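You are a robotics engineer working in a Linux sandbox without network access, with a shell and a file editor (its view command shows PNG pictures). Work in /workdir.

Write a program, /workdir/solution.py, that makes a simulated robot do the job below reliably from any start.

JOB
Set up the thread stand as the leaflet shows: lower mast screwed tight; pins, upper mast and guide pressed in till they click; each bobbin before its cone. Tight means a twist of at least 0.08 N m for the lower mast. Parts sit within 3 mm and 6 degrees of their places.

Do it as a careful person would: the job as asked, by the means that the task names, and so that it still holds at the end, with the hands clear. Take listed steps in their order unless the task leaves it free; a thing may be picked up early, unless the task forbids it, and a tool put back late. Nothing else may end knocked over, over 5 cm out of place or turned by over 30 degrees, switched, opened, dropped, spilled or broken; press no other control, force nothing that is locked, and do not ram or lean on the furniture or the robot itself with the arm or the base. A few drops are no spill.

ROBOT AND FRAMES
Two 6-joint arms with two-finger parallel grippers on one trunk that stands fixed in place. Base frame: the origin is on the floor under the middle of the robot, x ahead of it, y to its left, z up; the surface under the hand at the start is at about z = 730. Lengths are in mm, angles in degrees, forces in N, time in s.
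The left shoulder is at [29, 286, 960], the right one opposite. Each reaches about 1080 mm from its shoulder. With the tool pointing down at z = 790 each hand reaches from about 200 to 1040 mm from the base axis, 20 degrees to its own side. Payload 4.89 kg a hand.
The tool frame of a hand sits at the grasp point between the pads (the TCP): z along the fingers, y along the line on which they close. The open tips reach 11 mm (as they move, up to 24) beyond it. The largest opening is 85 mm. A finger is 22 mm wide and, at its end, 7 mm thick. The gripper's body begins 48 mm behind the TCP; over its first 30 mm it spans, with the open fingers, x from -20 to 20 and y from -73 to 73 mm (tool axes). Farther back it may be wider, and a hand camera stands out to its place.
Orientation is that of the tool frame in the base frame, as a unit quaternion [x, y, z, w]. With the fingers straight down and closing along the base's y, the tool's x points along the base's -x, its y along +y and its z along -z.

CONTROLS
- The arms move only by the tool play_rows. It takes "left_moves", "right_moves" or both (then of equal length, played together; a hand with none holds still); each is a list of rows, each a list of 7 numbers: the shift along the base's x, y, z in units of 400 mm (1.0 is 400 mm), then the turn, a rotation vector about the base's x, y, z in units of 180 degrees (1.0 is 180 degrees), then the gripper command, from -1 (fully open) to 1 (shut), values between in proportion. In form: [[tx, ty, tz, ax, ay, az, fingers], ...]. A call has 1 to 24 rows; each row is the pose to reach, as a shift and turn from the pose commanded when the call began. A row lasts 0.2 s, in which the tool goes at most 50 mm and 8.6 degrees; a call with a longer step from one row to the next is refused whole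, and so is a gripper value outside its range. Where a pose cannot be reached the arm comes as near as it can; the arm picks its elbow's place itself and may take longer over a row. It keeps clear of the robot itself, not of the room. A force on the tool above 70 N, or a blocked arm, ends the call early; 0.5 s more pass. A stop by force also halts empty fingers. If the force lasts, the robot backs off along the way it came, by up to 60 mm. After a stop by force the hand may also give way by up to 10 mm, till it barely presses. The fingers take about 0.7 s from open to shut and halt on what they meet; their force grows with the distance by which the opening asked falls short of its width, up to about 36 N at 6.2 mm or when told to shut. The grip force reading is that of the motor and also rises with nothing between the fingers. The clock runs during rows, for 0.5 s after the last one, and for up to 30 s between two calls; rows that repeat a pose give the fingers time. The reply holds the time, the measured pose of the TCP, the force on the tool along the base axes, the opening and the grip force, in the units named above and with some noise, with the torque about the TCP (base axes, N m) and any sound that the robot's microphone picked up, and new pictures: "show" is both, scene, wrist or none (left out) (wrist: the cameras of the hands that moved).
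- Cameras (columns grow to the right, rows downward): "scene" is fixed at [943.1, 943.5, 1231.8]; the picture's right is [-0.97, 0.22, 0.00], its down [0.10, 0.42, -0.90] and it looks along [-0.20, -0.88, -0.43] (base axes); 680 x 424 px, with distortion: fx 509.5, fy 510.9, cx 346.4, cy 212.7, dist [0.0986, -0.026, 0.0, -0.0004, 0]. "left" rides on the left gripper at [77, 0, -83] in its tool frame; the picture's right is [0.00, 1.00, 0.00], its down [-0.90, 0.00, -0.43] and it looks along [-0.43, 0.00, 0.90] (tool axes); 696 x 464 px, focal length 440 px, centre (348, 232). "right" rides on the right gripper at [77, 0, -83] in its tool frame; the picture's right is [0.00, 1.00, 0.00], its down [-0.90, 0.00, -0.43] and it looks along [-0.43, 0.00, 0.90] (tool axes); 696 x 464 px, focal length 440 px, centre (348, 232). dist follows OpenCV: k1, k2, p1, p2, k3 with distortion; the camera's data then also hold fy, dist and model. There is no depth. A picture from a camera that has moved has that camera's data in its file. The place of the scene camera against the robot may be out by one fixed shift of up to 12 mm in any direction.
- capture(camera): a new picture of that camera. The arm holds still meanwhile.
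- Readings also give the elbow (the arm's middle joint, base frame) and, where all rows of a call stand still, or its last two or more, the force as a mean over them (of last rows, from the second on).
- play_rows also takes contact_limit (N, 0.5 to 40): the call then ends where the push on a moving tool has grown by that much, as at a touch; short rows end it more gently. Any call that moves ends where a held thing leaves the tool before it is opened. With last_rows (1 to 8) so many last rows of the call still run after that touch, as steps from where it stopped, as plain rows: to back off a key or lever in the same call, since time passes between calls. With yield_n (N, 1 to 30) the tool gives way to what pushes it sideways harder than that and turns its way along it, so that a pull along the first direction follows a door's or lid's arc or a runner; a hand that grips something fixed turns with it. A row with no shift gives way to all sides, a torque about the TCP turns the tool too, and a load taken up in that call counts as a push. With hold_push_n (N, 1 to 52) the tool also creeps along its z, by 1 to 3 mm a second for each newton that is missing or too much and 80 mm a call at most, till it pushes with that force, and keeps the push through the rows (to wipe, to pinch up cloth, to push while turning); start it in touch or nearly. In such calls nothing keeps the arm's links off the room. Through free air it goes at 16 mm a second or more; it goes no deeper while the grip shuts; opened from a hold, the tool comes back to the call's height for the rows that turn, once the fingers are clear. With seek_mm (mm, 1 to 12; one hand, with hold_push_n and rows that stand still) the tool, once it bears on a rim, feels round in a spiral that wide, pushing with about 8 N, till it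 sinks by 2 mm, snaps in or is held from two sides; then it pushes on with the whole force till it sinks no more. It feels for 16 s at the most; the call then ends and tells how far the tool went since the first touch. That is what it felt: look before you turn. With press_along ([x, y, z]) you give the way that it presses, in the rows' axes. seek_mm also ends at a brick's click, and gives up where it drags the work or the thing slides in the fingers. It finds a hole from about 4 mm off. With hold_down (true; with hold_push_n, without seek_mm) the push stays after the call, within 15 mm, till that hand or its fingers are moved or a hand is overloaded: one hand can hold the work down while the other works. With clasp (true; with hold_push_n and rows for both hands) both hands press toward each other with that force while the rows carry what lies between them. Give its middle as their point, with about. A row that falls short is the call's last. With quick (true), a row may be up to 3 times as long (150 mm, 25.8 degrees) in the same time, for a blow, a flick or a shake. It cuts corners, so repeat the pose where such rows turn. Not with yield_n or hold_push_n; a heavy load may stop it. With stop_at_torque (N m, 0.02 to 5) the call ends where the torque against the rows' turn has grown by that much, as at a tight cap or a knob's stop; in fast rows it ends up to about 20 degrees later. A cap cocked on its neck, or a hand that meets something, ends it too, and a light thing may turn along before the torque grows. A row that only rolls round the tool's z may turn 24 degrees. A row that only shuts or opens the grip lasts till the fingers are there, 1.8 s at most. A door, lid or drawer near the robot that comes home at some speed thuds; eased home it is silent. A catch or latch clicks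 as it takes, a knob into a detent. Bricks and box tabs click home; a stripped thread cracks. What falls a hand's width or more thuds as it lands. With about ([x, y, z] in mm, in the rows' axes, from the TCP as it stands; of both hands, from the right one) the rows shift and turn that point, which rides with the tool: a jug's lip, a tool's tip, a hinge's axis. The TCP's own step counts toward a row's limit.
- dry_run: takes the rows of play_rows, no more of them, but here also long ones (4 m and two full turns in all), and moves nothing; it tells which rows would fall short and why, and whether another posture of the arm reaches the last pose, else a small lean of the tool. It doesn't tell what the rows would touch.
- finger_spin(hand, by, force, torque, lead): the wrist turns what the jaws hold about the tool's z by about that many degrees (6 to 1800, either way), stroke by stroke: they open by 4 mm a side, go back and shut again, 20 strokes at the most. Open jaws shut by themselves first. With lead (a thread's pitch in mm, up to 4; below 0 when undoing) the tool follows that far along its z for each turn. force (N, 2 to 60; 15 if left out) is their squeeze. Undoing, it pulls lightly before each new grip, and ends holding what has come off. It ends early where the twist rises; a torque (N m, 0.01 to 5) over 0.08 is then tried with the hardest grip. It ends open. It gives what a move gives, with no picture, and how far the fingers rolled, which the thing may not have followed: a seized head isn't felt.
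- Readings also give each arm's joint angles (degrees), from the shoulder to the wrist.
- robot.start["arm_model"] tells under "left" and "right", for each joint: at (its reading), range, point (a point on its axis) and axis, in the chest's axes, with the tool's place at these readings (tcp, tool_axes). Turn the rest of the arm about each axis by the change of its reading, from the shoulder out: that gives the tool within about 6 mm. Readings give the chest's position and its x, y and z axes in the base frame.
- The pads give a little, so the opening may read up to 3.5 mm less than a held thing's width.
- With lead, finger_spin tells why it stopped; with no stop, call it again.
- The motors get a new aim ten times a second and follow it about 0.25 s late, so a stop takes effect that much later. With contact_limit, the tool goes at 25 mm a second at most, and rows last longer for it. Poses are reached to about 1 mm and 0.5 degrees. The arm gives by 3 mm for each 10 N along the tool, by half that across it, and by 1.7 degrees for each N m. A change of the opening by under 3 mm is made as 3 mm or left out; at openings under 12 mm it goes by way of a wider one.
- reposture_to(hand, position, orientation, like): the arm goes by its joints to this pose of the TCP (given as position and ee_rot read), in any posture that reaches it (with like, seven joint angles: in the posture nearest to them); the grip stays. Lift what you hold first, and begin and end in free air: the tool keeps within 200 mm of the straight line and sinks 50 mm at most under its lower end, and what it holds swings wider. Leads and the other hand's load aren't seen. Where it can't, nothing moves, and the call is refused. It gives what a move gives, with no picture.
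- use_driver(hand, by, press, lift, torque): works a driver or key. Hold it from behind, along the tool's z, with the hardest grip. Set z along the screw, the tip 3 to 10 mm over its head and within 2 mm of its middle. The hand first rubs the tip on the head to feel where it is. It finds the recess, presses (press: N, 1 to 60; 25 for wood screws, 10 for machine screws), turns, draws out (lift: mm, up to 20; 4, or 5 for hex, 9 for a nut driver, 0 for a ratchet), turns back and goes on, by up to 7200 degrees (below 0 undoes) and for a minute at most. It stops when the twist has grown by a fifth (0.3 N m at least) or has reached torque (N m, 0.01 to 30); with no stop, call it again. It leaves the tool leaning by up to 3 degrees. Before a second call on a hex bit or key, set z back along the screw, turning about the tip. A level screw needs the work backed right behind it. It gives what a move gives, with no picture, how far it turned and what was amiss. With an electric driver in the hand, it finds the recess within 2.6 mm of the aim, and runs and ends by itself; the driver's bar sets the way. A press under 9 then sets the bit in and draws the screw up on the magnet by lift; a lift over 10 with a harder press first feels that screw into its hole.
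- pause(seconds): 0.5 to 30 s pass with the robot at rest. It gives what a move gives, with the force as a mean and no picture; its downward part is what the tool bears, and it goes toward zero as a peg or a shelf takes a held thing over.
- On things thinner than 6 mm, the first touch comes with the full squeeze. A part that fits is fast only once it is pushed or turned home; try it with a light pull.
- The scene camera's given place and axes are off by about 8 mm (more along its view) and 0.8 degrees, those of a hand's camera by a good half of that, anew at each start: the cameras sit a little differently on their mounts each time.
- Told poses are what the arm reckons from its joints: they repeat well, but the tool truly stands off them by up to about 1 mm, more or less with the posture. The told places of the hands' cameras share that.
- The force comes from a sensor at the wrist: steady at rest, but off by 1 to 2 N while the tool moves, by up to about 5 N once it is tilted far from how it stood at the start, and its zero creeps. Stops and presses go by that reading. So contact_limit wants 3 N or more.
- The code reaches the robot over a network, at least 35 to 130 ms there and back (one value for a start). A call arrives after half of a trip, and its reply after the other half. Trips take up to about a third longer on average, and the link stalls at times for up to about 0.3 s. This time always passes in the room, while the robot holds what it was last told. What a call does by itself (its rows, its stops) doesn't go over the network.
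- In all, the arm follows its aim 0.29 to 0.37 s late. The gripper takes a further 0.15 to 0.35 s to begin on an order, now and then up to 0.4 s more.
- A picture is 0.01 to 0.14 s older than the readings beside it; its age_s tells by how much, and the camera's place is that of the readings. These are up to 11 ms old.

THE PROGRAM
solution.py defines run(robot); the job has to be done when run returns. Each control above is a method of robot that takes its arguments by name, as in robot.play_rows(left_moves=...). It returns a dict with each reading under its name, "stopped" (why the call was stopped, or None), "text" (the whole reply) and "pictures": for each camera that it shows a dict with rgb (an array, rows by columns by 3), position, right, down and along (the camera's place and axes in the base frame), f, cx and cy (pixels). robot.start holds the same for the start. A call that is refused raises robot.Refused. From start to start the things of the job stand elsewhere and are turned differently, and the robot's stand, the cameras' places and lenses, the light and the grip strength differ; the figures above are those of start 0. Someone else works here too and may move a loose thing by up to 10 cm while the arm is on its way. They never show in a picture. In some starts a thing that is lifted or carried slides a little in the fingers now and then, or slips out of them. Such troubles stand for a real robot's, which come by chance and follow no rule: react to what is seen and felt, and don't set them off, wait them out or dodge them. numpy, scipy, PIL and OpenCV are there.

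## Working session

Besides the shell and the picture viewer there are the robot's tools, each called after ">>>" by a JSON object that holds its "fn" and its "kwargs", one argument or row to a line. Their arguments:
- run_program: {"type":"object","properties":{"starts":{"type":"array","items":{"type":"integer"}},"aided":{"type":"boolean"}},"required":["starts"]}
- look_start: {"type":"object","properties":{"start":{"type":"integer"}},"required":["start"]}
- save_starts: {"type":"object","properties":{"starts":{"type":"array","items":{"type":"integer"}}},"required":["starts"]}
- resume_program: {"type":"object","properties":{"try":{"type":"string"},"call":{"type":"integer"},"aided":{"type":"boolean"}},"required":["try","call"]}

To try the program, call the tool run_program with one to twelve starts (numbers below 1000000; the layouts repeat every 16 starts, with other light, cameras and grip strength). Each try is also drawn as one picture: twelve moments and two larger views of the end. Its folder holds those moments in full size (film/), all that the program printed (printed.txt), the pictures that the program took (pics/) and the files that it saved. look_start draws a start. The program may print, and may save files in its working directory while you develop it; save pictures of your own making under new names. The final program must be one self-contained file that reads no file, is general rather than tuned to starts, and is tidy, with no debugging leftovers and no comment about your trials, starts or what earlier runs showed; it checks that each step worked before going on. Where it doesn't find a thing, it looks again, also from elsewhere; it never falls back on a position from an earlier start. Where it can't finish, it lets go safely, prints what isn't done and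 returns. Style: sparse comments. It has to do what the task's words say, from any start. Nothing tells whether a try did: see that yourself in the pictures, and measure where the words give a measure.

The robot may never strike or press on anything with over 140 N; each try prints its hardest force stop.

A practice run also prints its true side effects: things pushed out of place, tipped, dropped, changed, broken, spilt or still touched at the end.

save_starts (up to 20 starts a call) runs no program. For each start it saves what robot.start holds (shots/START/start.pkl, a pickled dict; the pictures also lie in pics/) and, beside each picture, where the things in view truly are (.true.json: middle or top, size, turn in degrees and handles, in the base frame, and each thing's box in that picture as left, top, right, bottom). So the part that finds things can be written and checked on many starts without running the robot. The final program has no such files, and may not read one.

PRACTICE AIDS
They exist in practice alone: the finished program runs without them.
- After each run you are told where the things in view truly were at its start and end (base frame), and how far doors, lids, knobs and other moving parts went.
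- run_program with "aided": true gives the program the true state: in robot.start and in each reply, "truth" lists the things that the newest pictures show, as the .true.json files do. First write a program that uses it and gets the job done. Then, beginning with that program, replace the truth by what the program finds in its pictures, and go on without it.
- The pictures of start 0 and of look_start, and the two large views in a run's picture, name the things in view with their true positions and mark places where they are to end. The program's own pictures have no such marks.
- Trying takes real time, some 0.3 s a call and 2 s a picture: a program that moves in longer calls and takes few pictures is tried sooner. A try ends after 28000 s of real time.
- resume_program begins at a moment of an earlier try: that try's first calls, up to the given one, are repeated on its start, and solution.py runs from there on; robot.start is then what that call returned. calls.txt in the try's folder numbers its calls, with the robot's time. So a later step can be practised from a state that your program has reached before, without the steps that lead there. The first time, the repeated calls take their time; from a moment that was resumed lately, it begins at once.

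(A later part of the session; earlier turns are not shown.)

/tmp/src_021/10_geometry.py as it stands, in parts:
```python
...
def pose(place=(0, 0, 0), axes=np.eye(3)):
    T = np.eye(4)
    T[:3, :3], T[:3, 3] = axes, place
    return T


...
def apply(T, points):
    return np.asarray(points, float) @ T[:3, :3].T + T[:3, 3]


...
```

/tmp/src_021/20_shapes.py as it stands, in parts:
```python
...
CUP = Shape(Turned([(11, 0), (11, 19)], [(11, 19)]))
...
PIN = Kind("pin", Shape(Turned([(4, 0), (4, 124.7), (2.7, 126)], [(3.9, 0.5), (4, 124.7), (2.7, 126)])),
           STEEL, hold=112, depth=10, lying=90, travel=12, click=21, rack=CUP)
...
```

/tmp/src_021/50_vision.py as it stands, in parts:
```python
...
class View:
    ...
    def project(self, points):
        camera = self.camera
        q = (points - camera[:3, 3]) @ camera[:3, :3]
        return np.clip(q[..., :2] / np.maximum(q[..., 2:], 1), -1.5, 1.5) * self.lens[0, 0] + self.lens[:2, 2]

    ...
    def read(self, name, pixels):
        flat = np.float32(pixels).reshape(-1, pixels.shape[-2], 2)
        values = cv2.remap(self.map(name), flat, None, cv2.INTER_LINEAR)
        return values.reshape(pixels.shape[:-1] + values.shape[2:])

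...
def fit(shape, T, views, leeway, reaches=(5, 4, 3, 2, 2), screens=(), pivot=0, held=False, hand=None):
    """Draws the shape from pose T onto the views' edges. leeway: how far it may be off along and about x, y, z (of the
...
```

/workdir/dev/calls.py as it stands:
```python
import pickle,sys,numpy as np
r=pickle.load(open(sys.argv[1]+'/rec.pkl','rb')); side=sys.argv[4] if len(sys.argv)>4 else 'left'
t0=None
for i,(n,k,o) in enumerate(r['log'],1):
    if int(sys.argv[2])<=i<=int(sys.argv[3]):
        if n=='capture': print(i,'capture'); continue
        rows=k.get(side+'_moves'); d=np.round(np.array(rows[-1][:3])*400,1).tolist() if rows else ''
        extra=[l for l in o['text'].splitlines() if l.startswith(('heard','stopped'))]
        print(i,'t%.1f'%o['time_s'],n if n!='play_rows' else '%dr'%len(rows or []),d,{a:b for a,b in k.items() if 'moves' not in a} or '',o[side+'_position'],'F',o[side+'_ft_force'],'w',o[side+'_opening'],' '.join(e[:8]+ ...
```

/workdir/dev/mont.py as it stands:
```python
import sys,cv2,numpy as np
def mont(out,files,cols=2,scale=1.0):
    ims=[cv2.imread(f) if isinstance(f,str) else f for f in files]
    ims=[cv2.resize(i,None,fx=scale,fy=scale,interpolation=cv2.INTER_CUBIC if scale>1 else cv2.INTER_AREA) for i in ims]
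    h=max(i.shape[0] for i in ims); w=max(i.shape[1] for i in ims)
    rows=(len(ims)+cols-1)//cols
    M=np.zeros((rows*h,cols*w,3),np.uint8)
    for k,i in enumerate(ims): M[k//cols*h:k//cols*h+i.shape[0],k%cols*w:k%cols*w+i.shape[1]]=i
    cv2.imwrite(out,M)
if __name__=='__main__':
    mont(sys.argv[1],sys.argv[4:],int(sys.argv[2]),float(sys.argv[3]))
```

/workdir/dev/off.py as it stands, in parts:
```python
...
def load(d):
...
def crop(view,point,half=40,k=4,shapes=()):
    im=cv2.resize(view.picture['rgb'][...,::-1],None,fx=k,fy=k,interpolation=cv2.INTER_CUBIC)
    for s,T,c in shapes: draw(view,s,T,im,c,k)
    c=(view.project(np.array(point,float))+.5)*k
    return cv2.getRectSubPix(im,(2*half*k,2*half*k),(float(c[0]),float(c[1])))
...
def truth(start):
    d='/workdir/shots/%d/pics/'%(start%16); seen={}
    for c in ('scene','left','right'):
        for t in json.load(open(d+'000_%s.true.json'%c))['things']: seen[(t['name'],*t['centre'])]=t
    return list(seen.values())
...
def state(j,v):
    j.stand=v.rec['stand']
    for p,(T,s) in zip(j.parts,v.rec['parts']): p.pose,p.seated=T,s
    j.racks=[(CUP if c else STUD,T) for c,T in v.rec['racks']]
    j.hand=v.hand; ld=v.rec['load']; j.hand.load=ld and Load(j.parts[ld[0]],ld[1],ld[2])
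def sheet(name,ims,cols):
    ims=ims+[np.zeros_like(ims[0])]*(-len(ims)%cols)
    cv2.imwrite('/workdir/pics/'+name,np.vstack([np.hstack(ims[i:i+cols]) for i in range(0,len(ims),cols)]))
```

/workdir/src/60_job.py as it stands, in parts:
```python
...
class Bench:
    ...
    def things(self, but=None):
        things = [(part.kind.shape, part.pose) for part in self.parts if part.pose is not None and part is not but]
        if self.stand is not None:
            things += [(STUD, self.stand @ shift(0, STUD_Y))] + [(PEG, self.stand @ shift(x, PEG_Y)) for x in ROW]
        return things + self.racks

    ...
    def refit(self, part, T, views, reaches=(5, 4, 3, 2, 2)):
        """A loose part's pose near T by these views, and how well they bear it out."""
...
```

```bash
cd /workdir && cat src/60_job.py; ls src dev; cat dev/rec.py dev/off.py dev/build.sh
```

```text
# ---------------------------------------------------------------- knowing the table

SURVEY = ((-360, -70), (-360, 130), (-120, 100), (120, 100), (360, 130), (360, -70), (120, -90), (-120, -90))


def beyond(frame, half, points):
    """How far the points lie outside the rectangle with these half sizes."""
    return np.max(abs(apply(inv(frame), points)[:, :2]) - half, 1)


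class Bench:
    """What stands where, and the looking that keeps this up to date."""

    def __init__(self, robot):
        self.robot = robot
        self.hands = [Hand(robot, side) for side in SHOULDERS]
        self.hand = self.mat = self.stand = self.first_plan = None
        self.parts = [Part(kind) for kind, _ in STEPS]
        self.racks = []
        self.misses, self.bumps = [], []    # where a part was looked for in vain, and tool poses that met something

    def missing(self):
        held = [hand.load.part for hand in self.hands if hand.load]
        return [part for part in self.parts if part.pose is None and part not in held]

    def things(self, but=None):
        things = [(part.kind.shape, part.pose) for part in self.parts if part.pose is not None and part is not but]
        if self.stand is not None:
            things += [(STUD, self.stand @ shift(0, STUD_Y))] + [(PEG, self.stand @ shift(x, PEG_Y)) for x in ROW]
        return things + self.racks

    def screens(self, but=None):
        """What may hide something from the camera."""
        load = self.hand.load
        return self.things(but) + ([(load.part.kind.shape, self.hand.load_pose())] if load else [])

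    def ground(self):
        """The table, the mat and the stand's base."""
        solids = [box(-2000, 2000, -2000, 2000, -100, -MAT_HEIGHT, self.mat), box(-430, 430, -165, 165, -20, 0, self.mat)]
        return solids + ([] if self.stand is None else [box(-123, 123, -73, 73, -BASE_HEIGHT, 0, self.stand)])

    def obstacles(self, hand, but=None):
        other = self.hands[hand is self.hands[0]]
        return furniture(self.mat) + solids_of(self.things(but)) + other.solids(other.pose if hand is self.hand else self.parking(other))

    def travel(self, goal):
        """An empty hand crosses above everything; a load goes as low as is free, unless a part is unaccounted for."""
        hand = self.hand
        lowest = self.mat[2, 3] + 170
        if norm(goal[:3, 3] - hand.pose[:3, 3]) < 60:
            lowest = 0
        elif hand.load:
            lowest = self.mat[2, 3] + 110 + hand.load.hold if self.missing() else 0
        hand.follow(route(hand, goal, self.ground() + self.obstacles(hand), lowest))

    def look(self, point, distance, **wishes):
        """A view of point from about this distance, in a list that is empty if the hand can't get one."""
        solids = self.obstacles(self.hand) + [box(-2000, 2000, -2000, 2000, -20, 120, self.mat)]
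        for goal in viewpoints(self.hand, point, distance, solids, **wishes)[:4]:
            try:
                self.travel(goal)
                return [self.hand.snap()]
            except Lost:
                continue
        return []

    def survey(self, spots, distance=390, tilt=-28):
        return [view for x, y in spots for view in self.look(apply(self.mat, [x, y, 0]), distance, tilt=tilt)]

    def parking(self, hand):
        """The hand drawn in and swung outwards until it is well away from the mat."""
        side = 1 if hand.side == "left" else -1
        for swing in range(-15, 121, 15):
            goal = shift(*SHOULDERS[hand.side]) @ turn(Z, side * swing) @ shift(400, 0, 170) @ FINGERS_DOWN
            x, y, _ = apply(inv(self.mat), goal[:3, 3])
            if np.hypot(max(abs(x) - 450, 0), max(abs(y - 50) - 230, 0)) > 330:
                break
        return goal

    def park(self, hand):
        self.hand = hand
        if norm(self.parking(hand)[:3, 3] - hand.pose[:3, 3]) > 20:
            self.travel(self.parking(hand))

    def use(self, hand):
        if hand is not self.hand:
            self.park(self.hands[hand is self.hands[0]])
            self.hand = hand
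        if self.stand is not None and not hand.calibrated:
            self.calibrate(self.survey(((-130, 50), (130, 50), (0, -100))))

    def move_stand(self, stand):
        for part in self.parts:
            if part.seated:
                part.pose = stand @ inv(self.stand) @ part.pose
        self.stand = stand

    def check_stand(self, view):
        """Refines the stand's pose by a view. False if the view doesn't show it there."""
        stand, support = fit(BASE_GILDING, self.stand, [view], (1.5, 1.5, 0.3, 0.02, 0.02, 0.3), (8, 6, 4, 3, 2), self.screens())
        print("  stand %.2f" % support, (stand[:3, 3] - self.stand[:3, 3]).round(1), end="")  #D
        if support > 0.6:
            self.move_stand(stand)
        return support > 0.6

    def find_stand(self):
        """Finds the stand anew, from high above."""
        for view in self.survey([apply(inv(self.mat), self.stand[:3, 3])[:2]], 450):
            stand, support = find_base(view, self.mat)
            if support > 0.4:
                yaw = wrap(2 * (heading(stand[:3, 0]) - heading(self.stand[:3, 0]))) / 2
                self.move_stand(pose([*stand[:2, 3], self.stand[2, 3]], (turn(Z, yaw) @ self.stand)[:3, :3]))
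                if self.check_stand(view):
                    return
        raise Lost("the stand is not where it was")

    def calibrate(self, views):
        """Finds how the camera truly sits on the hand, from views of the base's gilding from all round."""
        middle = self.stand[:3, 3]
        outward = heading(middle - SHOULDERS[self.hand.side])
        for yaw, tilt, distance in ((140, 15, 280), (70, -15, 300), (0, 30, 300), (-70, -15, 300), (-140, 15, 280)):
            views += self.look(middle, distance, yaw=outward + yaw, tilt=tilt)
        leeway = (0.5, 0.5, 0.3, 0.02, 0.02, 0.1) if any(hand.calibrated for hand in self.hands) else (10, 10, 5, 0.05, 0.05, 2)
        stand, support = fit(BASE_GILDING, self.stand, views, leeway, (12, 10, 8, 6, 4, 3, 2, 2), self.things(), hand=self.hand)
        print("calib", self.hand.side, len(views), round(support, 2), stand[:3, 3].round(1), round(heading(stand[:3, 0]), 2))  #D
        if support < 0.5:
            self.hand.mount = np.eye(4)
            raise Lost(f"the {self.hand.side} camera doesn't see the base well")
        self.move_stand(stand)
        self.hand.calibrated = True

    def get_bearings(self):
        """Finds the mat and the base, looking farther afield if need be, and then the parts."""
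        views = [View(self.robot.start["pictures"][hand.side], hand) for hand in self.hands]
        self.mat = find_mat(views)
        for afield in ([], [(600, 600), (650, 100)], [(650, -100), (600, -600)], [(350, 800), (850, 300)]):
            spots = [np.array([x, y, TABLE_Z]) for x, y in afield]
            middle = np.mean(spots, 0) if spots else self.mat[:3, 3]
            self.use(min(self.hands, key=lambda hand: norm(SHOULDERS[hand.side] - middle)))
            views += [view for spot in spots for view in self.look(spot, 520)]
            self.mat = find_mat(views)
            above = self.survey([(0, 0)], 500)
            views += above
            self.mat = find_mat(views)
            stand, support = find_base(above[0], self.mat) if above else (None, 0)
            if support > 0.55:
                break
        else:
            raise Lost("the base is nowhere in sight")
        self.stand = facing_robot(stand)
        views = above + self.survey(SURVEY)
        self.calibrate(views)
        self.mat[2, 3] = self.stand[2, 3] - BASE_HEIGHT
        self.mat = fit(MAT_EDGES, self.mat, views, (15, 15, 0.01, 0.01, 0.01, 3), (24, 16, 12, 8, 5, 3))[0]
        print("mat", (inv(self.stand) @ self.mat)[:3, 3].round(1))  #D
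        self.spot(views)
        if self.missing():
            self.search()

    def level(self, kind, T):
        """T set to stand or lie flat on the table, mat or base if it nearly does so, else None."""
        middle = apply(T, kind.shape.middle)
        for tilt in (0, kind.lying):
            if abs(angle(T[:3, 2], Z) - tilt) < (3 if kind.shape.size > 40 else 9):
                for top in self.mat[2, 3] + np.array([-MAT_HEIGHT, 0, BASE_HEIGHT]):
                    rest = turn(Z, heading(np.cross(Z, T[:3, 2]) if tilt and kind is not GUIDE else T[:3, 0])) @ resting(kind.shape, tilt, 360, top)[0]
                    if abs(apply(rest, kind.shape.middle)[2] - middle[2]) < 2.5:
                        return moved(rest, middle * [1, 1, 0])

    def refit(self, part, T, views, reaches=(5, 4, 3, 2, 2)):
        """A loose part's pose near T by these views, and how well they bear it out."""
        kind, screens = part.kind, self.screens(part)
        flat = self.level(kind, T)
        if flat is None:
            return fit(kind.shape, T, views, (3, 3, 3, 5, 5, 5), reaches, screens, kind.shape.middle[2])
        if kind.rack and T[2, 2] > 0.9:
            return fit(kind.shape, T, views, (3, 3, 0.3, 1.5, 1.5, 3), reaches, screens)
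        return fit(kind.shape, flat, views, (3, 3, 0.3, 0.1, 0.1, 3), reaches, screens, kind.shape.middle[2])

    def guesses(self, plan, kind, fallen):
        """Likely poses of a part: standing or leaning over an edge and, if asked, fallen."""
        points = plan.points()
        off_mat, off_base = beyond(self.mat, (430, 165), points), beyond(self.stand, (123, 73), points)
        x, y, _ = apply(inv(self.mat), points).T
        free = (abs(x) > 215) | (y < 172)
        for part in self.parts:
            if part.pose is not None and not part.seated:
                free &= norm((points - apply(part.pose, part.kind.shape.middle))[:, :2], axis=1) > 10
        shape, fine = kind.shape, 3 if kind is GUIDE else 360
        grounds = [(0, (off_mat < 6) & (off_base > -6), off_base), (-MAT_HEIGHT, off_mat > -12, off_mat), (BASE_HEIGHT, off_base < 6, None)]
        for ground, region, off_step in grounds[:3 if fallen else 1 if kind is GUIDE else 2]:
            tries = [(shape, resting(shape, 0, fine, ground), region)]
            if kind.rack and not ground:
                tries.append((Shape(*shape.pieces, *kind.rack.pieces), resting(shape, 0, fine, ground), region))
            if shape.size < 35 and off_step is not None and (fallen or ground):
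                leaning = resting(shape, 18, 90, ground) + resting(shape, 33, 90, ground)
                tries.append((shape, leaning, region & (off_step < 20)))
            if fallen:
                tries.append((shape, resting(shape, kind.lying, int(np.clip(240 / shape.size, 3, 12)), ground), region))
            for outline, rests, allowed in tries:
                yield from plan.candidates(outline, rests, allowed & free, 12 if kind.rack else 6)

    def sightings(self, plan, kind, fallen):
        """The poses at which the plan's views show this kind's shape, each with its support and those views."""
        for T in self.guesses(plan, kind, fallen):
            near = best_views(kind, T, plan.views)
            screens = self.things() + [(kind.rack, T)] * bool(kind.rack and T[2, 2] > 0.9)
            T, support = fit(kind.shape, T, near, (4, 4, 3, 6, 6, 4), (5, 4, 3, 2), screens, kind.shape.middle[2])
            if support > 0.55 and T[2, 2] < 0.7 and kind.width < 22:
                # The mat's rim and label can pass for a small lying part, but they did so from the outset.
                before = fit(kind.shape, T, best_views(kind, T, self.first_plan.views), np.ones(6), (3, 2))[1]
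                support *= np.interp(support - before, (0.1, 0.35), (0.72, 1.12))
            support *= 0.9 ** sum(norm(apply(T, kind.shape.middle) - miss) < 15 for miss in self.misses)
            if support > 0.55:
                yield T, support, near

    def has_room(self, kind, T):
        """Could a part be at T, given the ground and the things already found?"""
        balls = kind.shape.balls_at(T)[:, None]
        others = [(part.kind.shape, part.pose) for part in self.parts if part.pose is not None] + ([] if kind.rack else self.racks)
        gaps = clearance(balls, solids_of(others))
        return gaps.min() > -2.5 and np.median(gaps) > 3 and clearance(balls, self.ground()).min() > -4.5

    def spot(self, views, least=0.66):
        """Finds missing parts in the views, by outline and colour; the best-seen get first claim on a place."""
        bare = apply(self.mat, grid(np.arange(-410, 411, 12), np.arange(-145, 146, 12), [0]))
        bare = bare[beyond(self.stand, (123, 73), bare) > 10]
        for fallen in (False, True):
            plan = Plan(views, self.mat @ shift(0, 45), (500, 270), 2, self.first_plan if fallen else None)
            self.first_plan = self.first_plan or plan
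            found, seen = [], {}
            for kind in dict.fromkeys(part.kind for part in self.missing()):
                if kind.shape not in seen:
                    seen[kind.shape] = list(self.sightings(plan, kind, fallen))
                found += [(support * colour_match(kind, T, near, bare), kind, T, near) for T, support, near in seen[kind.shape]]
            for score, kind, T, near in sorted(found, key=lambda f: -f[0]):
                part = next((part for part in self.missing() if part.kind is kind), None)
                if part and score > (least if fallen else 0.76) and self.has_room(kind, T):
                    part.pose = self.refit(part, T, near)[0]
                    self.hand.reply["time_s"] < 70 and score > 0.72 or print("  spot", kind.name, round(score, 2), apply(inv(self.mat), apply(part.pose, kind.shape.middle)).round(), round(angle(part.pose[:3, 2], Z)))  #D
                    if kind.rack and T[2, 2] > 0.9 and all(norm(T[:2, 3] - R[:2, 3]) > 10 for _, R in self.racks):
                        self.racks.append((kind.rack, aligned(part.pose, Z)))

    def review(self, views, but=None):
        """Checks the loose parts against the views; one that is not where it was becomes missing."""
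        for part in self.parts:
            if part.pose is None or part.seated or part is but:
                continue
            if near := best_views(part.kind, part.pose, views, self.screens(part), 0.7):
                T, support = self.refit(part, part.pose, near, (6, 4, 3, 2, 2))
                if support < 0.51:
                    print("  GONE", part.kind.name, round(support, 2), apply(inv(self.mat), part.pose[:3, 3]).round())  #D
                    self.miss(part)
                elif len(near) > 1:
                    part.pose = T

    def glance(self, but=None):
        """A view from where the hand is, which also shows whether any other part has been moved."""
        view = self.hand.snap()
        self.review([view], but)
        return view

    def miss(self, part):
        """Notes that the part was not found where it was thought to be."""
        self.misses.append(apply(part.pose, part.kind.shape.middle))
        part.pose = None

    def search(self, point=None):
        """Looks for what is missing: round point if one is given, then all over the mat, then aslant."""
        rounds = [(SURVEY, 390, -28, 0.66), (SURVEY, 330, 15, 0.56)]
        if point is not None:
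            middle = apply(inv(self.mat), point)[:2]
            rounds.insert(0, (middle + [(-90, -50), (90, -50), (0, 90)], 330, -28, 0.7))
        views = []
        for spots, distance, tilt, least in rounds:
            views += self.survey(spots, distance, tilt)
            self.review(views)
            self.spot(views, least)
            if not self.missing():
                break


dev:
build.sh
cal0.py
calls.py
cands.py
det.py
det1.py
det2.py
e1.py
e2.py
e3.py
ed.py
layouts.pkl
meas.py
mk_drop2.py
mklay.py
mock.py
mont.py
off.py
opts.py
rec.py
restore.py
resume.py
sets.pkl
sets.py
st019.pkl
sum.py
t_back.py
t_drop.py
t_settle.py
x_photo.py
x_reach.py
x_width.py
xlib.py

src:
10_geometry.py
20_shapes.py
30_arm.py
40_room.py
50_vision.py
60_job.py
70_job.py


# ---- dev tail: records calls
import pickle as _pk, time as _time
np.set_printoptions(suppress=True)
class _Rec:
    def __init__(s,r): s._r=r; s.start=r.start; s.Refused=r.Refused; s.log=[]
    def __getattr__(s,n):
        f=getattr(s._r,n)
        def g(**k):
            out=f(**k); s.log.append((n,k,out))
            for l in out.get('text','').splitlines():
                if l.startswith('heard') and 'snap' not in l: print('  !!',len(s.log),l)
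            st=out.get('stopped')
            if st and 'as much as was asked' not in st and 'bears again' not in st and n!='finger_spin': print('  !!',len(s.log),st[:200])
            return out
        return g
_run=run
_snap=Hand.snap
_VIEWS=[]
def _snap2(self):
    before=self.pose; v=_snap(self); j=_JOB[0]
    _VIEWS.append(dict(call=len(self.robot.log),side=self.side,picture=v.picture,opening=v.opening,aim=before,stand=j.stand,
        parts=[(p.pose,p.seated) for p in j.parts],racks=[(s is CUP,T) for s,T in j.racks],load=self.load and (j.parts.index(self.load.part),self.load.inside,self.load.width)))
    if j.hand.calibrated: print(' [v%d c%d]'%(len(_VIEWS)-1,len(self.robot.log)),end='')
    return v
Hand.snap=_snap2
_JOB=[]
_init=Job.__init__
def _init2(self,r): _JOB.append(self); _init(self,r)
Job.__init__=_init2
_STATES=[]
_FIRST=[]
_do=Job.do_step
def _do2(j,kind,seat):
    if not _STATES or sum(s for _,s in _STATES[-1]["parts"])<j.done:
        _STATES.append(dict(call=len(j.robot.log),side=j.hand.side,stand=j.stand,parts=[(p.pose,p.seated) for p in j.parts],racks=[(s is CUP,T) for s,T in j.racks],mat=j.mat,
            mounts={h.side:h.mount for h in j.hands},cal={h.side:h.calibrated for h in j.hands},fingers={h.side:h.fingers for h in j.hands}))
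    return _do(j,kind,seat)
Job.do_step=_do2
def run(robot):
    r=_Rec(robot); t=_time.time()
    try: _run(r)
    finally:
        j=_JOB[0]
        log=[(n,k,{a:b for a,b in o.items() if a!='pictures'}) for n,k,o in r.log]
        _pk.dump(dict(first=_FIRST,states=_STATES,views=_VIEWS,log=log,start=robot.start,mounts={h.side:h.mount for h in j.hands},mat=j.mat,stand=j.stand),open('rec.pkl','wb'))
        print('real %.0f s, cpu %.0f s'%(_time.time()-t,_time.process_time()))
import sys,glob,pickle,json,os,time
sys.path.insert(0,'/workdir/dev')
from mont import mont
exec(compile(''.join(open(f).read() for f in sorted(glob.glob('/workdir/src/*.py'))),'sol','exec'))
np.set_printoptions(precision=2,suppress=True,linewidth=170)
class Rb: pass
def load(d):
    r=pickle.load(open(d+'/rec.pkl','rb')); rb=Rb(); rb.start=r['start']; j=Job(rb); j.mat=r['mat']; j.stand=r['stand']; H={h.side:h for h in j.hands}
    for h in j.hands: h.mount=r['mounts'][h.side]
    V=[]
    for v in r['views']:
        H[v['side']].opening=v['opening']; w=View(v['picture'],H[v['side']]); w.rec=v; V.append(w)
    last=[o for n,k,o in r['log'] if 'left_position' in o][-1]
    for h in j.hands: h.note(last)
    return j,V,r
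def desc(T,side='left'):
    s,ro,*_=posture(side,T[None]); return f"{T[:3,3].round()} yaw {heading(-T[:3,0]):.0f} tilt {np.degrees(np.arcsin(-T[2,0])):.0f} strain {s[0]:.2f} roll {ro[0]:.0f}"
def draw(view,shape,T,im=None,col=(0,0,255),k=1):
    if im is None: im=cv2.resize(view.picture['rgb'][...,::-1],None,fx=k,fy=k,interpolation=cv2.INTER_CUBIC)
    p,_=shape.outline(apply(inv(T),view.camera[:3,3])); px=(view.project(apply(T,p))+.5)*k-.5
    for x,y in px: cv2.circle(im,(int(round(x)),int(round(y))),1 if k>1 else 0,col,-1)
    return im
def crop(view,point,half=40,k=4,shapes=()):
    im=cv2.resize(view.picture['rgb'][...,::-1],None,fx=k,fy=k,interpolation=cv2.INTER_CUBIC)
    for s,T,c in shapes: draw(view,s,T,im,c,k)
    c=(view.project(np.array(point,float))+.5)*k
    return cv2.getRectSubPix(im,(2*half*k,2*half*k),(float(c[0]),float(c[1])))
def recal(j,V):
    h=V[0].hand
    j.stand,_=fit(BASE_GILDING,j.stand,V,(10,10,5,.05,.05,2),(4,3,2,2),hand=h)
    j.mat=j.stand@shift(0,25,-16)
def truth(start):
    d='/workdir/shots/%d/pics/'%(start%16); seen={}
    for c in ('scene','left','right'):
        for t in json.load(open(d+'000_%s.true.json'%c))['things']: seen[(t['name'],*t['centre'])]=t
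    return list(seen.values())
RECS=[d for d in sorted(glob.glob('/workdir/runs/010*'))+sorted(glob.glob('/workdir/runs/008*')) if '47' not in d]
def num(d): return int(d.split('start')[-1])
def ladder(v,T,r,zs,point,half=39,k=8,rings=()):
    im=cv2.resize(v.picture['rgb'][...,::-1],None,fx=k,fy=k,interpolation=cv2.INTER_CUBIC)
    eye=apply(inv(T),v.camera[:3,3]); near=unit(eye*[1,1,0])
    for z in zs:
        x,y=(v.project(apply(T,z*Z+r*near))+.5)*k-.5
        cv2.circle(im,(int(x),int(y)),2,(0,0,255),-1); cv2.putText(im,str(z),(int(x)+8,int(y)+4),0,.4,(0,255,0),1)
    for rr,z in rings:
        for x,y in (v.project(apply(T,z*Z+rr*SPINS[:,:3,0]))+.5)*k-.5: cv2.circle(im,(int(x),int(y)),1,(255,255,0),-1)
    c=(v.project(np.array(point,float))+.5)*k
    return cv2.getRectSubPix(im,(2*half*k,2*half*k),(float(c[0]),float(c[1])))
def state(j,v):
    j.stand=v.rec['stand']
    for p,(T,s) in zip(j.parts,v.rec['parts']): p.pose,p.seated=T,s
    j.racks=[(CUP if c else STUD,T) for c,T in v.rec['racks']]
    j.hand=v.hand; ld=v.rec['load']; j.hand.load=ld and Load(j.parts[ld[0]],ld[1],ld[2])
def sheet(name,ims,cols):
    ims=ims+[np.zeros_like(ims[0])]*(-len(ims)%cols)
    cv2.imwrite('/workdir/pics/'+name,np.vstack([np.hstack(ims[i:i+cols]) for i in range(0,len(ims),cols)]))
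#!/bin/bash
# with tails: keeps the lines marked #D; without: the final program
cd /workdir
if [ $# -gt 0 ]; then cat src/*.py "$@" > solution.py; else cat src/*.py | grep -v '#D$' > solution.py; fi
python3 -c "import ast;ast.parse(open('solution.py').read())"
```

```bash
cd /workdir && ls runs | tail -20; python3 dev/sum.py runs/026_start69 | cut -c1-420 | head -60
```

```text
020_start56
021_start20
021_start29
021_start31
022_start20
023_start31
024_start31
025_start0
026_start64
026_start65
026_start66
026_start67
026_start68
026_start69
026_start70
026_start72
026_start73
026_start74
026_start76
026_start77
== runs/026_start69
  close .76 .77 .78 .79 .. .87;  hand .63 .68 .7 .7 .. .81;  stand .8 .83 .88 .92 .. .97;  lean .78 .85 .87 .88 .. .89;  seat .55 .59 .72 .74 .. .81;
  leans .6 .4 1.5 .5 1.7 1.3 .6 .9 1.2 .9  seats 1.2 1.5 .9 1.5 1.3 .5 .7 .5 1.1 1.1 .7 1.7 .4 .8 .3 .6 .5 1.6 .9
  sunk 9.1 | 0.1 -0.0 0.0 -0.1 -0.1 -0.0 0.0 -0.1 -0.0 5.7 | 6.2 | 0.1 0.1 0.1 -0.1 0.1 -0.3 -0.2 0.0 -0.0 0.1 0.1 -0.1 0.1 0.0 -0.1 0.0 | 0.3 0.2 0.1 0.1 0.3 0.2 0.1 0.1 0.2 1.2 -0.1 0.1 1.6 -0.2 0.3 0.2 | 0.2 0.4 0.1 0.2 6.4 | 8.4 | 7.8 | 8.7 | 8.8 | 7.9 | 8.3 | 8.4 | 7.4 | 8.6 | 1.7 7.2 | 1.3 7.8 | 8.5 | 7.8 | 8.0
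  left 4.4 6.3 -.4 5.8 -.4 5.6 -.5 .1 .3 .2 -.6 .4 .3 .2 .1 -.1 .2 .6 -.1 11.2 -.6 4 -5.6
  tilt l10 l30 l40 l50 l30 l30 l30 l0 l30 l20 l0 l0 l0 l20 l20 l10 l10 l10  grip ['39', '40'] t ['1030']
    calib left 14 0.95 [760.3  87.7 754.7] -135.08
    [ 0.3 -1.9]  sunk -0.2 [1.4 1. ]  sunk 0.0 [-1.8  0.2]  sunk -0.0 [ 1.6 -0.9]  sunk 0.1 [-1.3  1.6]  sunk 0.1 [ 0.5 -1.3]  sunk -0.1 [2.6 0.2]  sunk 0.1 [-1.7  0.7]  sunk 0.0 [ 1.8 -2.9]  sunk -0.1 [1.1 2.8]  sunk 0.0 [-2.1 -1.7]pin: it doesn't go in
    [ 1.1 -2.1]  sunk 0.1 [0.7 1.9]  sunk 0.1 [-1.2 -0.3]  sunk 0.2 [ 1.7 -1.7]  sunk 1.2 [-1.7  2.8]  sunk -0.1 [ 0.2 -2.2]  sunk 0.1 [ 1.3 -0.3]  sunk 1.6 [-1.8  1.1]  sunk -0.2 [ 1.5 -2.8]  sunk 0.3 [0.7 2.7]  sunk 0.2 [-1.8 -0.8]pin: it doesn't go in
     0.78 [-0.4  0.8 -0. ]  sunk 8.0 [-0.1  0.2]  left 4.0 [-0.4, -0.8, 1.2]  push left -5.6 False [-0.7, -0.8, 19.9]  PRESS 28 True [-2.8, 1.4, 27.5] -12.3 [v88 c436] seat 0.55 [ 0.5 -1.5 -0.2] [v89 c438] [v90 c440] seat 0.59 [ 0.4 -0.8 -0.3]  OK t 1030
    real 2354 s, cpu 135 s
```

```bash
cd /workdir && grep -n "plan pin" -A3 runs/026_start69/printed.txt | cut -c1-900 | head -40; python3 dev/calls.py runs/026_start69 95 125 2>/dev/null | cut -c1-220 | head -40
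```

```text
8:plan pin left cost 1.9 tilt 30 tip 103.3 [v19 c56] close 0.81 [ 3.1 -0.   0.2] 1.7 grip 8.2/8.0 40N
9- [v20 c61] [v21 c63] hand 0.68 0.68 [ 0. -0. -0.] 0.0   stand 0.97 [-0.1 -0.6 -0.1]  sunk 0.1 [0.3 0.1]  sunk -0.0 [-0.4  1.2]  sunk 0.0 [ 0.1 -1.1]  sunk -0.1 [1.1 1. ]  sunk -0.1 [-1.6 -0.1]  sunk -0.0 [ 1.1 -1.5]  sunk 0.0 [0.5 1.2]  sunk -0.1 [-0.6 -1.3]  sunk -0.0 [2.5 0.5]  sunk 5.7 [-2.8  0.8]  left 6.3 [-1.4, -2.1, 7.0]  push left -0.4 True [-2.1, -1.5, 23.6] [v22 c88] seat 0.72 [ 1.  -1.1 -0. ]  OK t 255
10:plan pin left cost 2.2 tilt 40 tip 104.3 [v23 c90] close 0.93 [0.7 0.5 0. ] 0.3 grip 8.2/8.0 39N
11- [v24 c95] [v25 c97] hand 0.87 0.87 [-0.3 -0.  -0.3] -0.1   stand 1.00 [0.2 0.2 0. ]  sunk 6.2 [ 0.2 -0.1]  left 5.8 [-1.3, -1.6, 8.3]  push left -0.4 True [-2.7, -1.6, 26.5] [v26 c104] seat 0.78 [ 0.7 -0.5 -0.1]  OK t 289
12:plan pin left cost 2.8 tilt 50 tip 105.6 [v27 c106] close 0.79 [2.3 3.2 0. ] 1.8 grip 8.2/8.0 39N
13- [v28 c111] [v29 c114] hand 0.83 0.83 [-0.3  0.  -0.3] -0.0   stand 0.96 [0.  0.1 0.1]  sunk 0.1 [ 0.2 -0. ]  sunk 0.1 [0.1 0.3]  sunk 0.1 [-0.1 -0.8]  sunk -0.1 [ 0.7 -0.2]  sunk 0.1 [-0.9  0.4]  sunk -0.3 [ 0.3 -1.9]  sunk -0.2 [1.4 1. ]  sunk 0.0 [-1.8  0.2]  sunk -0.0 [ 1.6 -0.9]  sunk 0.1 [-1.3  1.6]  sunk 0.1 [ 0.5 -1.3]  sunk -0.1 [2.6 0.2]  sunk 0.1 [-1.7  0.7]  sunk 0.0 [ 1.8 -2.9]  sunk -0.1 [1.1 2.8]  sunk 0.0 [-2.1 -1.7]pin: it doesn't go in
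14- [v30 c149] hand 0.81 0.81 [ 0.  -0.1 -0. ] -0.0   stand 0.96 [-0.2  0.  -0.1]  sunk 0.3 [0.2 0.4]  sunk 0.2 [-0.1  0.4]  sunk 0.1 [ 0.1 -0.4]  sunk 0.1 [ 1.2 -0.3]  sunk 0.3 [-0.6  0.5]  sunk 0.2 [ 1.1 -2.1]  sunk 0.1 [0.7 1.9]  sunk 0.1 [-1.2 -0.3]  sunk 0.2 [ 1.7 -1.7]  sunk 1.2 [-1.7  2.8]  sunk -0.1 [ 0.2 -2.2]  sunk 0.1 [ 1.3 -0.3]  sunk 1.6 [-1.8  1.1]  sunk -0.2 [ 1.5 -2.8]  sunk 0.3 [0.7 2.7]  sunk 0.2 [-1.8 -0.8]pin: it doesn't go in
15- [v31 c184] hand 0.82 0.82 [ 0.  0. -0.] -0.0   stand 0.97 [ 0.1  0.  -0. ]  sunk 0.2 [ 0.6 -0.2]  sunk 0.4 [1.2 0.5]  sunk 0.1 [-0.2 -1.3]  sunk 0.2 [ 1.  -0.4]  sunk 6.4 [-1.3  1.6]  left 5.6 [-0.9, -2.2, 9.5]  push left -0.5 True [-2.8, -1.8, 29.4] [v32 c199] seat 0.77 [ 0.4 -1.4 -0.1]  OK t 467
95 capture
96 t274.5 18r [-297.4, -95.6, -3.9]  [731.2, 69.0, 887.4] F [-1.1, -2.5, 4.6] w 8.2 
97 capture
98 t276.8 3r [19.8, 20.1, -4.5]  [751.3, 89.9, 882.6] F [-1.5, -2.7, 3.8] w 8.2 
99 t279.6 9r [0.5, -0.8, -14.0] {'contact_limit': 6} [751.7, 88.8, 870.7] F [-1.3, -1.6, 8.3] w 8.2 
100 t283.2 13r [0.0, 0.0, -16.1] {'contact_limit': 21} [751.5, 88.6, 864.4] F [-2.7, -1.6, 26.5] w 8.2 heard: snap
101 t284.3 1r [0.0, 0.3, 11.6]  [752.0, 88.6, 864.5] F [0.5, -2.3, 5.5] w 8.2 
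102 t286.0 1r [0.0, 0.0, 0.0]  [751.8, 88.6, 864.3] F [-1.3, -2.0, 3.9] w 24.6 
103 t288.6 8r [-43.4, 11.4, 53.7]  [708.1, 100.1, 917.6] F [-0.9, -2.2, 3.6] w 24.6 
104 capture
105 t293.9 13r [307.0, 121.0, -10.3]  [1015.7, 221.1, 907.8] F [-1.4, -2.5, 4.8] w 24.6 
106 capture
107 t295.7 3r [10.0, -4.1, -11.0]  [1025.2, 217.0, 896.5] F [-2.0, -2.6, 5.5] w 24.6 
108 t300.0 14r [39.7, -10.6, -36.7] {'contact_limit': 6} [1065.1, 206.2, 859.8] F [-1.5, -2.4, 4.9] w 24.6 
109 t301.7 1r [0.0, 0.0, 0.0]  [1065.1, 206.3, 859.8] F [-1.7, -2.4, 4.9] w 8.2 
110 t304.3 8r [1.2, -0.3, 30.0] {'contact_limit': 9} [1066.0, 205.7, 890.4] F [-1.6, -2.7, 3.8] w 8.2 
111 capture
112 t312.7 24r [-410.2, -147.5, 120.6]  [655.9, 58.3, 1010.4] F [0.1, -2.4, 5.0] w 8.2 
113 t315.8 8r [0.0, 0.0, -125.0]  [656.0, 58.4, 885.3] F [-0.2, -2.1, 5.3] w 8.2 
114 capture
115 t318.2 4r [39.6, -20.4, -4.1]  [695.5, 37.8, 881.5] F [-0.8, -2.2, 4.8] w 8.2 
116 t320.3 9r [0.6, -0.3, -14.0] {'contact_limit': 6} [696.3, 37.6, 875.2] F [-0.2, -3.0, 6.2] w 8.2 stopped ..as far along as the tool got
117 t321.7 2r [-0.8, 1.1, 6.0]  [695.7, 39.2, 881.5] F [-0.3, -2.4, 4.6] w 8.2 
118 t323.8 9r [0.4, -1.0, -14.0] {'contact_limit': 6} [696.0, 38.0, 875.2] F [-0.3, -2.1, 6.1] w 8.2 stopped ..as far along as the tool got
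119 t325.1 2r [-0.8, -0.7, 6.0]  [694.6, 37.7, 881.6] F [-0.3, -2.4, 4.4] w 8.2 
120 t327.3 9r [0.4, 0.4, -14.0] {'contact_limit': 6} [695.2, 38.0, 875.1] F [0.0, -2.3, 6.4] w 8.2 stopped ..as far along as the tool got
121 t328.6 2r [1.6, -0.1, 6.1]  [697.3, 37.8, 881.3] F [-0.1, -2.4, 5.0] w 8.2 
122 t330.7 9r [0.2, 0.1, -14.0] {'contact_limit': 6} [697.0, 38.0, 875.4] F [0.0, -2.4, 6.0] w 8.2 stopped ..as far along as the tool got
123 t332.4 2r [-2.7, 1.0, 5.8]  [694.3, 39.1, 881.0] F [-0.1, -2.4, 4.6] w 8.2 
124 t334.5 9r [-0.5, -0.5, -14.0] {'contact_limit': 6} [693.9, 38.0, 875.1] F [-0.1, -2.4, 5.7] w 8.2 stopped ..as far along as the tool got
125 t335.8 2r [2.4, -1.6, 6.1]  [696.5, 36.9, 881.3] F [-0.4, -2.5, 4.5] w 8.2 
```

```bash
cd /workdir && cat > /tmp/a.py <<'E'
exec(open('/workdir/dev/off.py').read())
j,V,r=load('runs/026_start69')
ims=[]
for i in (20,21,24,25,28,29):
    v=V[i]; state(j,v); ld=j.hand.load
    T=v.tool@ld.inside
    ims.append(crop(v,apply(T,55*Z),half=95,k=3,shapes=[(PIN.shape,T,(0,0,255))]))
    print(i,v.project(apply(T,[0*Z,126*Z])).round())
sheet('a.png',ims,3)
E
python3 /tmp/a.py
```

```text
20 [[342.  80.]
 [341. 387.]]
21 [[342.  80.]
 [341. 387.]]
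24 [[342.  41.]
 [341. 389.]]
25 [[342.  41.]
 [341. 389.]]
28 [[341.  -2.]
 [341. 389.]]
29 [[341.  -2.]
 [341. 389.]]
```

View /workdir/pics/a.png

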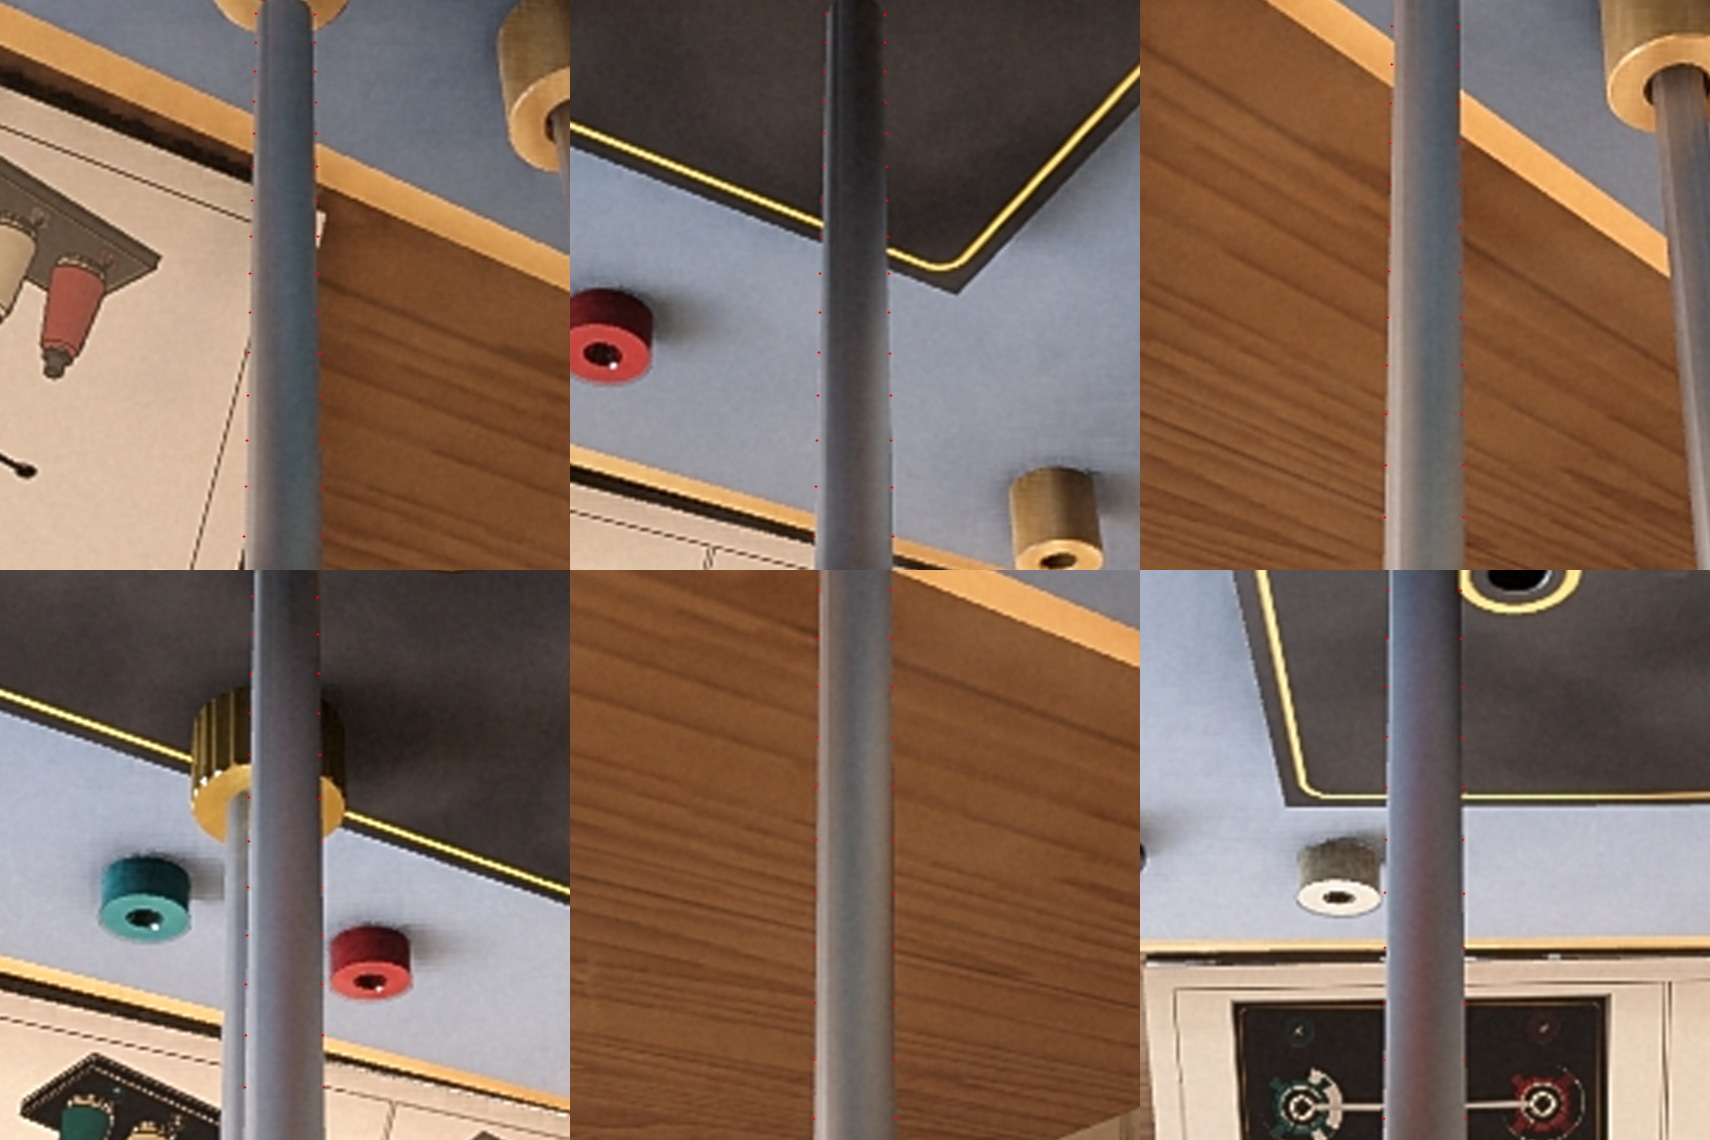

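```bash
cd /workdir && cat > /tmp/a.py <<'E'
exec(open('/workdir/dev/off.py').read())
for t in truth(69): print(t['name'],t['centre'],t.get('size'))
j,V,r=load('runs/026_start69')
ims=[]
for i in (19,23,27):
    v=V[i]; state(j,v)
    # nearest pin to the tool
    p=min((p for p in j.parts if p.kind is PIN and p.pose is not None and not p.seated),key=lambda p:norm(apply(p.pose,112*Z)-apply(v.tool,80*Z)))
    T,s=j.refit(p,p.pose,[v],(10,8,6,4,3,2))
    R=min((R for _,R in j.racks),key=lambda R:norm(R[:2,3]-p.pose[:2,3]))
    others=[t for t in j.things() if t[1] is not R]
    C,sc=fit(CUP,R,[v],(3,3,.3,.01,.01,.01),(8,6,4,3,2),others)
    print(i,'survey',p.pose[:3,3],p.pose[:3,2],'close',T[:3,3],T[:3,2],round(s,2),'cup',C[:3,3],round(sc,2))
    ims.append(crop(v,apply(T,5*Z),half=45,k=6,shapes=[(PIN.shape,T,(0,0,255)),(CUP,C,(0,255,0))]))
    ims.append(crop(v,apply(T,120*Z),half=45,k=6,shapes=[(PIN.shape,T,(0,0,255)),(CUP,C,(0,255,0))]))
sheet('a.png',ims[::2]+ims[1::2],3)
E
python3 /tmp/a.py
```

```text
stand base [760.0, 88.0, 754.0] [246.0, 146.0, 31.0]
cone holder [876.0, 224.0, 759.0] [48.0, 48.0, 40.0]
red thread cone [567.0, 89.0, 786.0] [54.0, 54.0, 95.0]
spool cap [650.0, -128.0, 749.0] [27.0, 28.0, 21.0]
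red wound bobbin [902.0, 46.0, 745.0] [20.0, 21.0, 12.0]
cone holder [919.0, 382.0, 759.0] [48.0, 48.0, 40.0]
cream thread cone [1048.0, 335.0, 786.0] [54.0, 54.0, 95.0]
spool cap [707.0, 244.0, 746.0] [27.0, 28.0, 21.0]
cream wound bobbin [769.0, -84.0, 745.0] [20.0, 21.0, 12.0]
cone holder [814.0, 358.0, 756.0] [48.0, 48.0, 40.0]
teal thread cone [955.0, 198.0, 786.0] [54.0, 54.0, 95.0]
spool cap [722.0, -122.0, 749.0] [27.0, 28.0, 21.0]
teal wound bobbin [859.0, 3.0, 745.0] [20.0, 21.0, 12.0]
spool pin [1075.0, 205.0, 802.0] [8.0, 8.0, 126.0]
spool pin [1036.0, 166.0, 802.0] [8.0, 8.0, 126.0]
spool pin [997.0, 127.0, 802.0] [8.0, 8.0, 126.0]
19 survey [989.64 127.55 738.67] [ 0.06 -0.01  1.  ] close [992.75 127.52 738.87] [ 0.03 -0.01  1.  ] 0.81 cup [986.72 129.44 738.65] 0.62
23 survey [1035.57  164.98  738.2 ] [0.01 0.   1.  ] close [1036.26  165.46  738.23] [0.01 0.   1.  ] 0.93 cup [1038.75  165.22  738.27] 0.89
27 survey [1068.36  202.27  738.33] [0.06 0.01 1.  ] close [1070.69  205.45  738.38] [ 0.04 -0.01  1.  ] 0.79 cup [1069.98  205.52  738.32] 0.59
```

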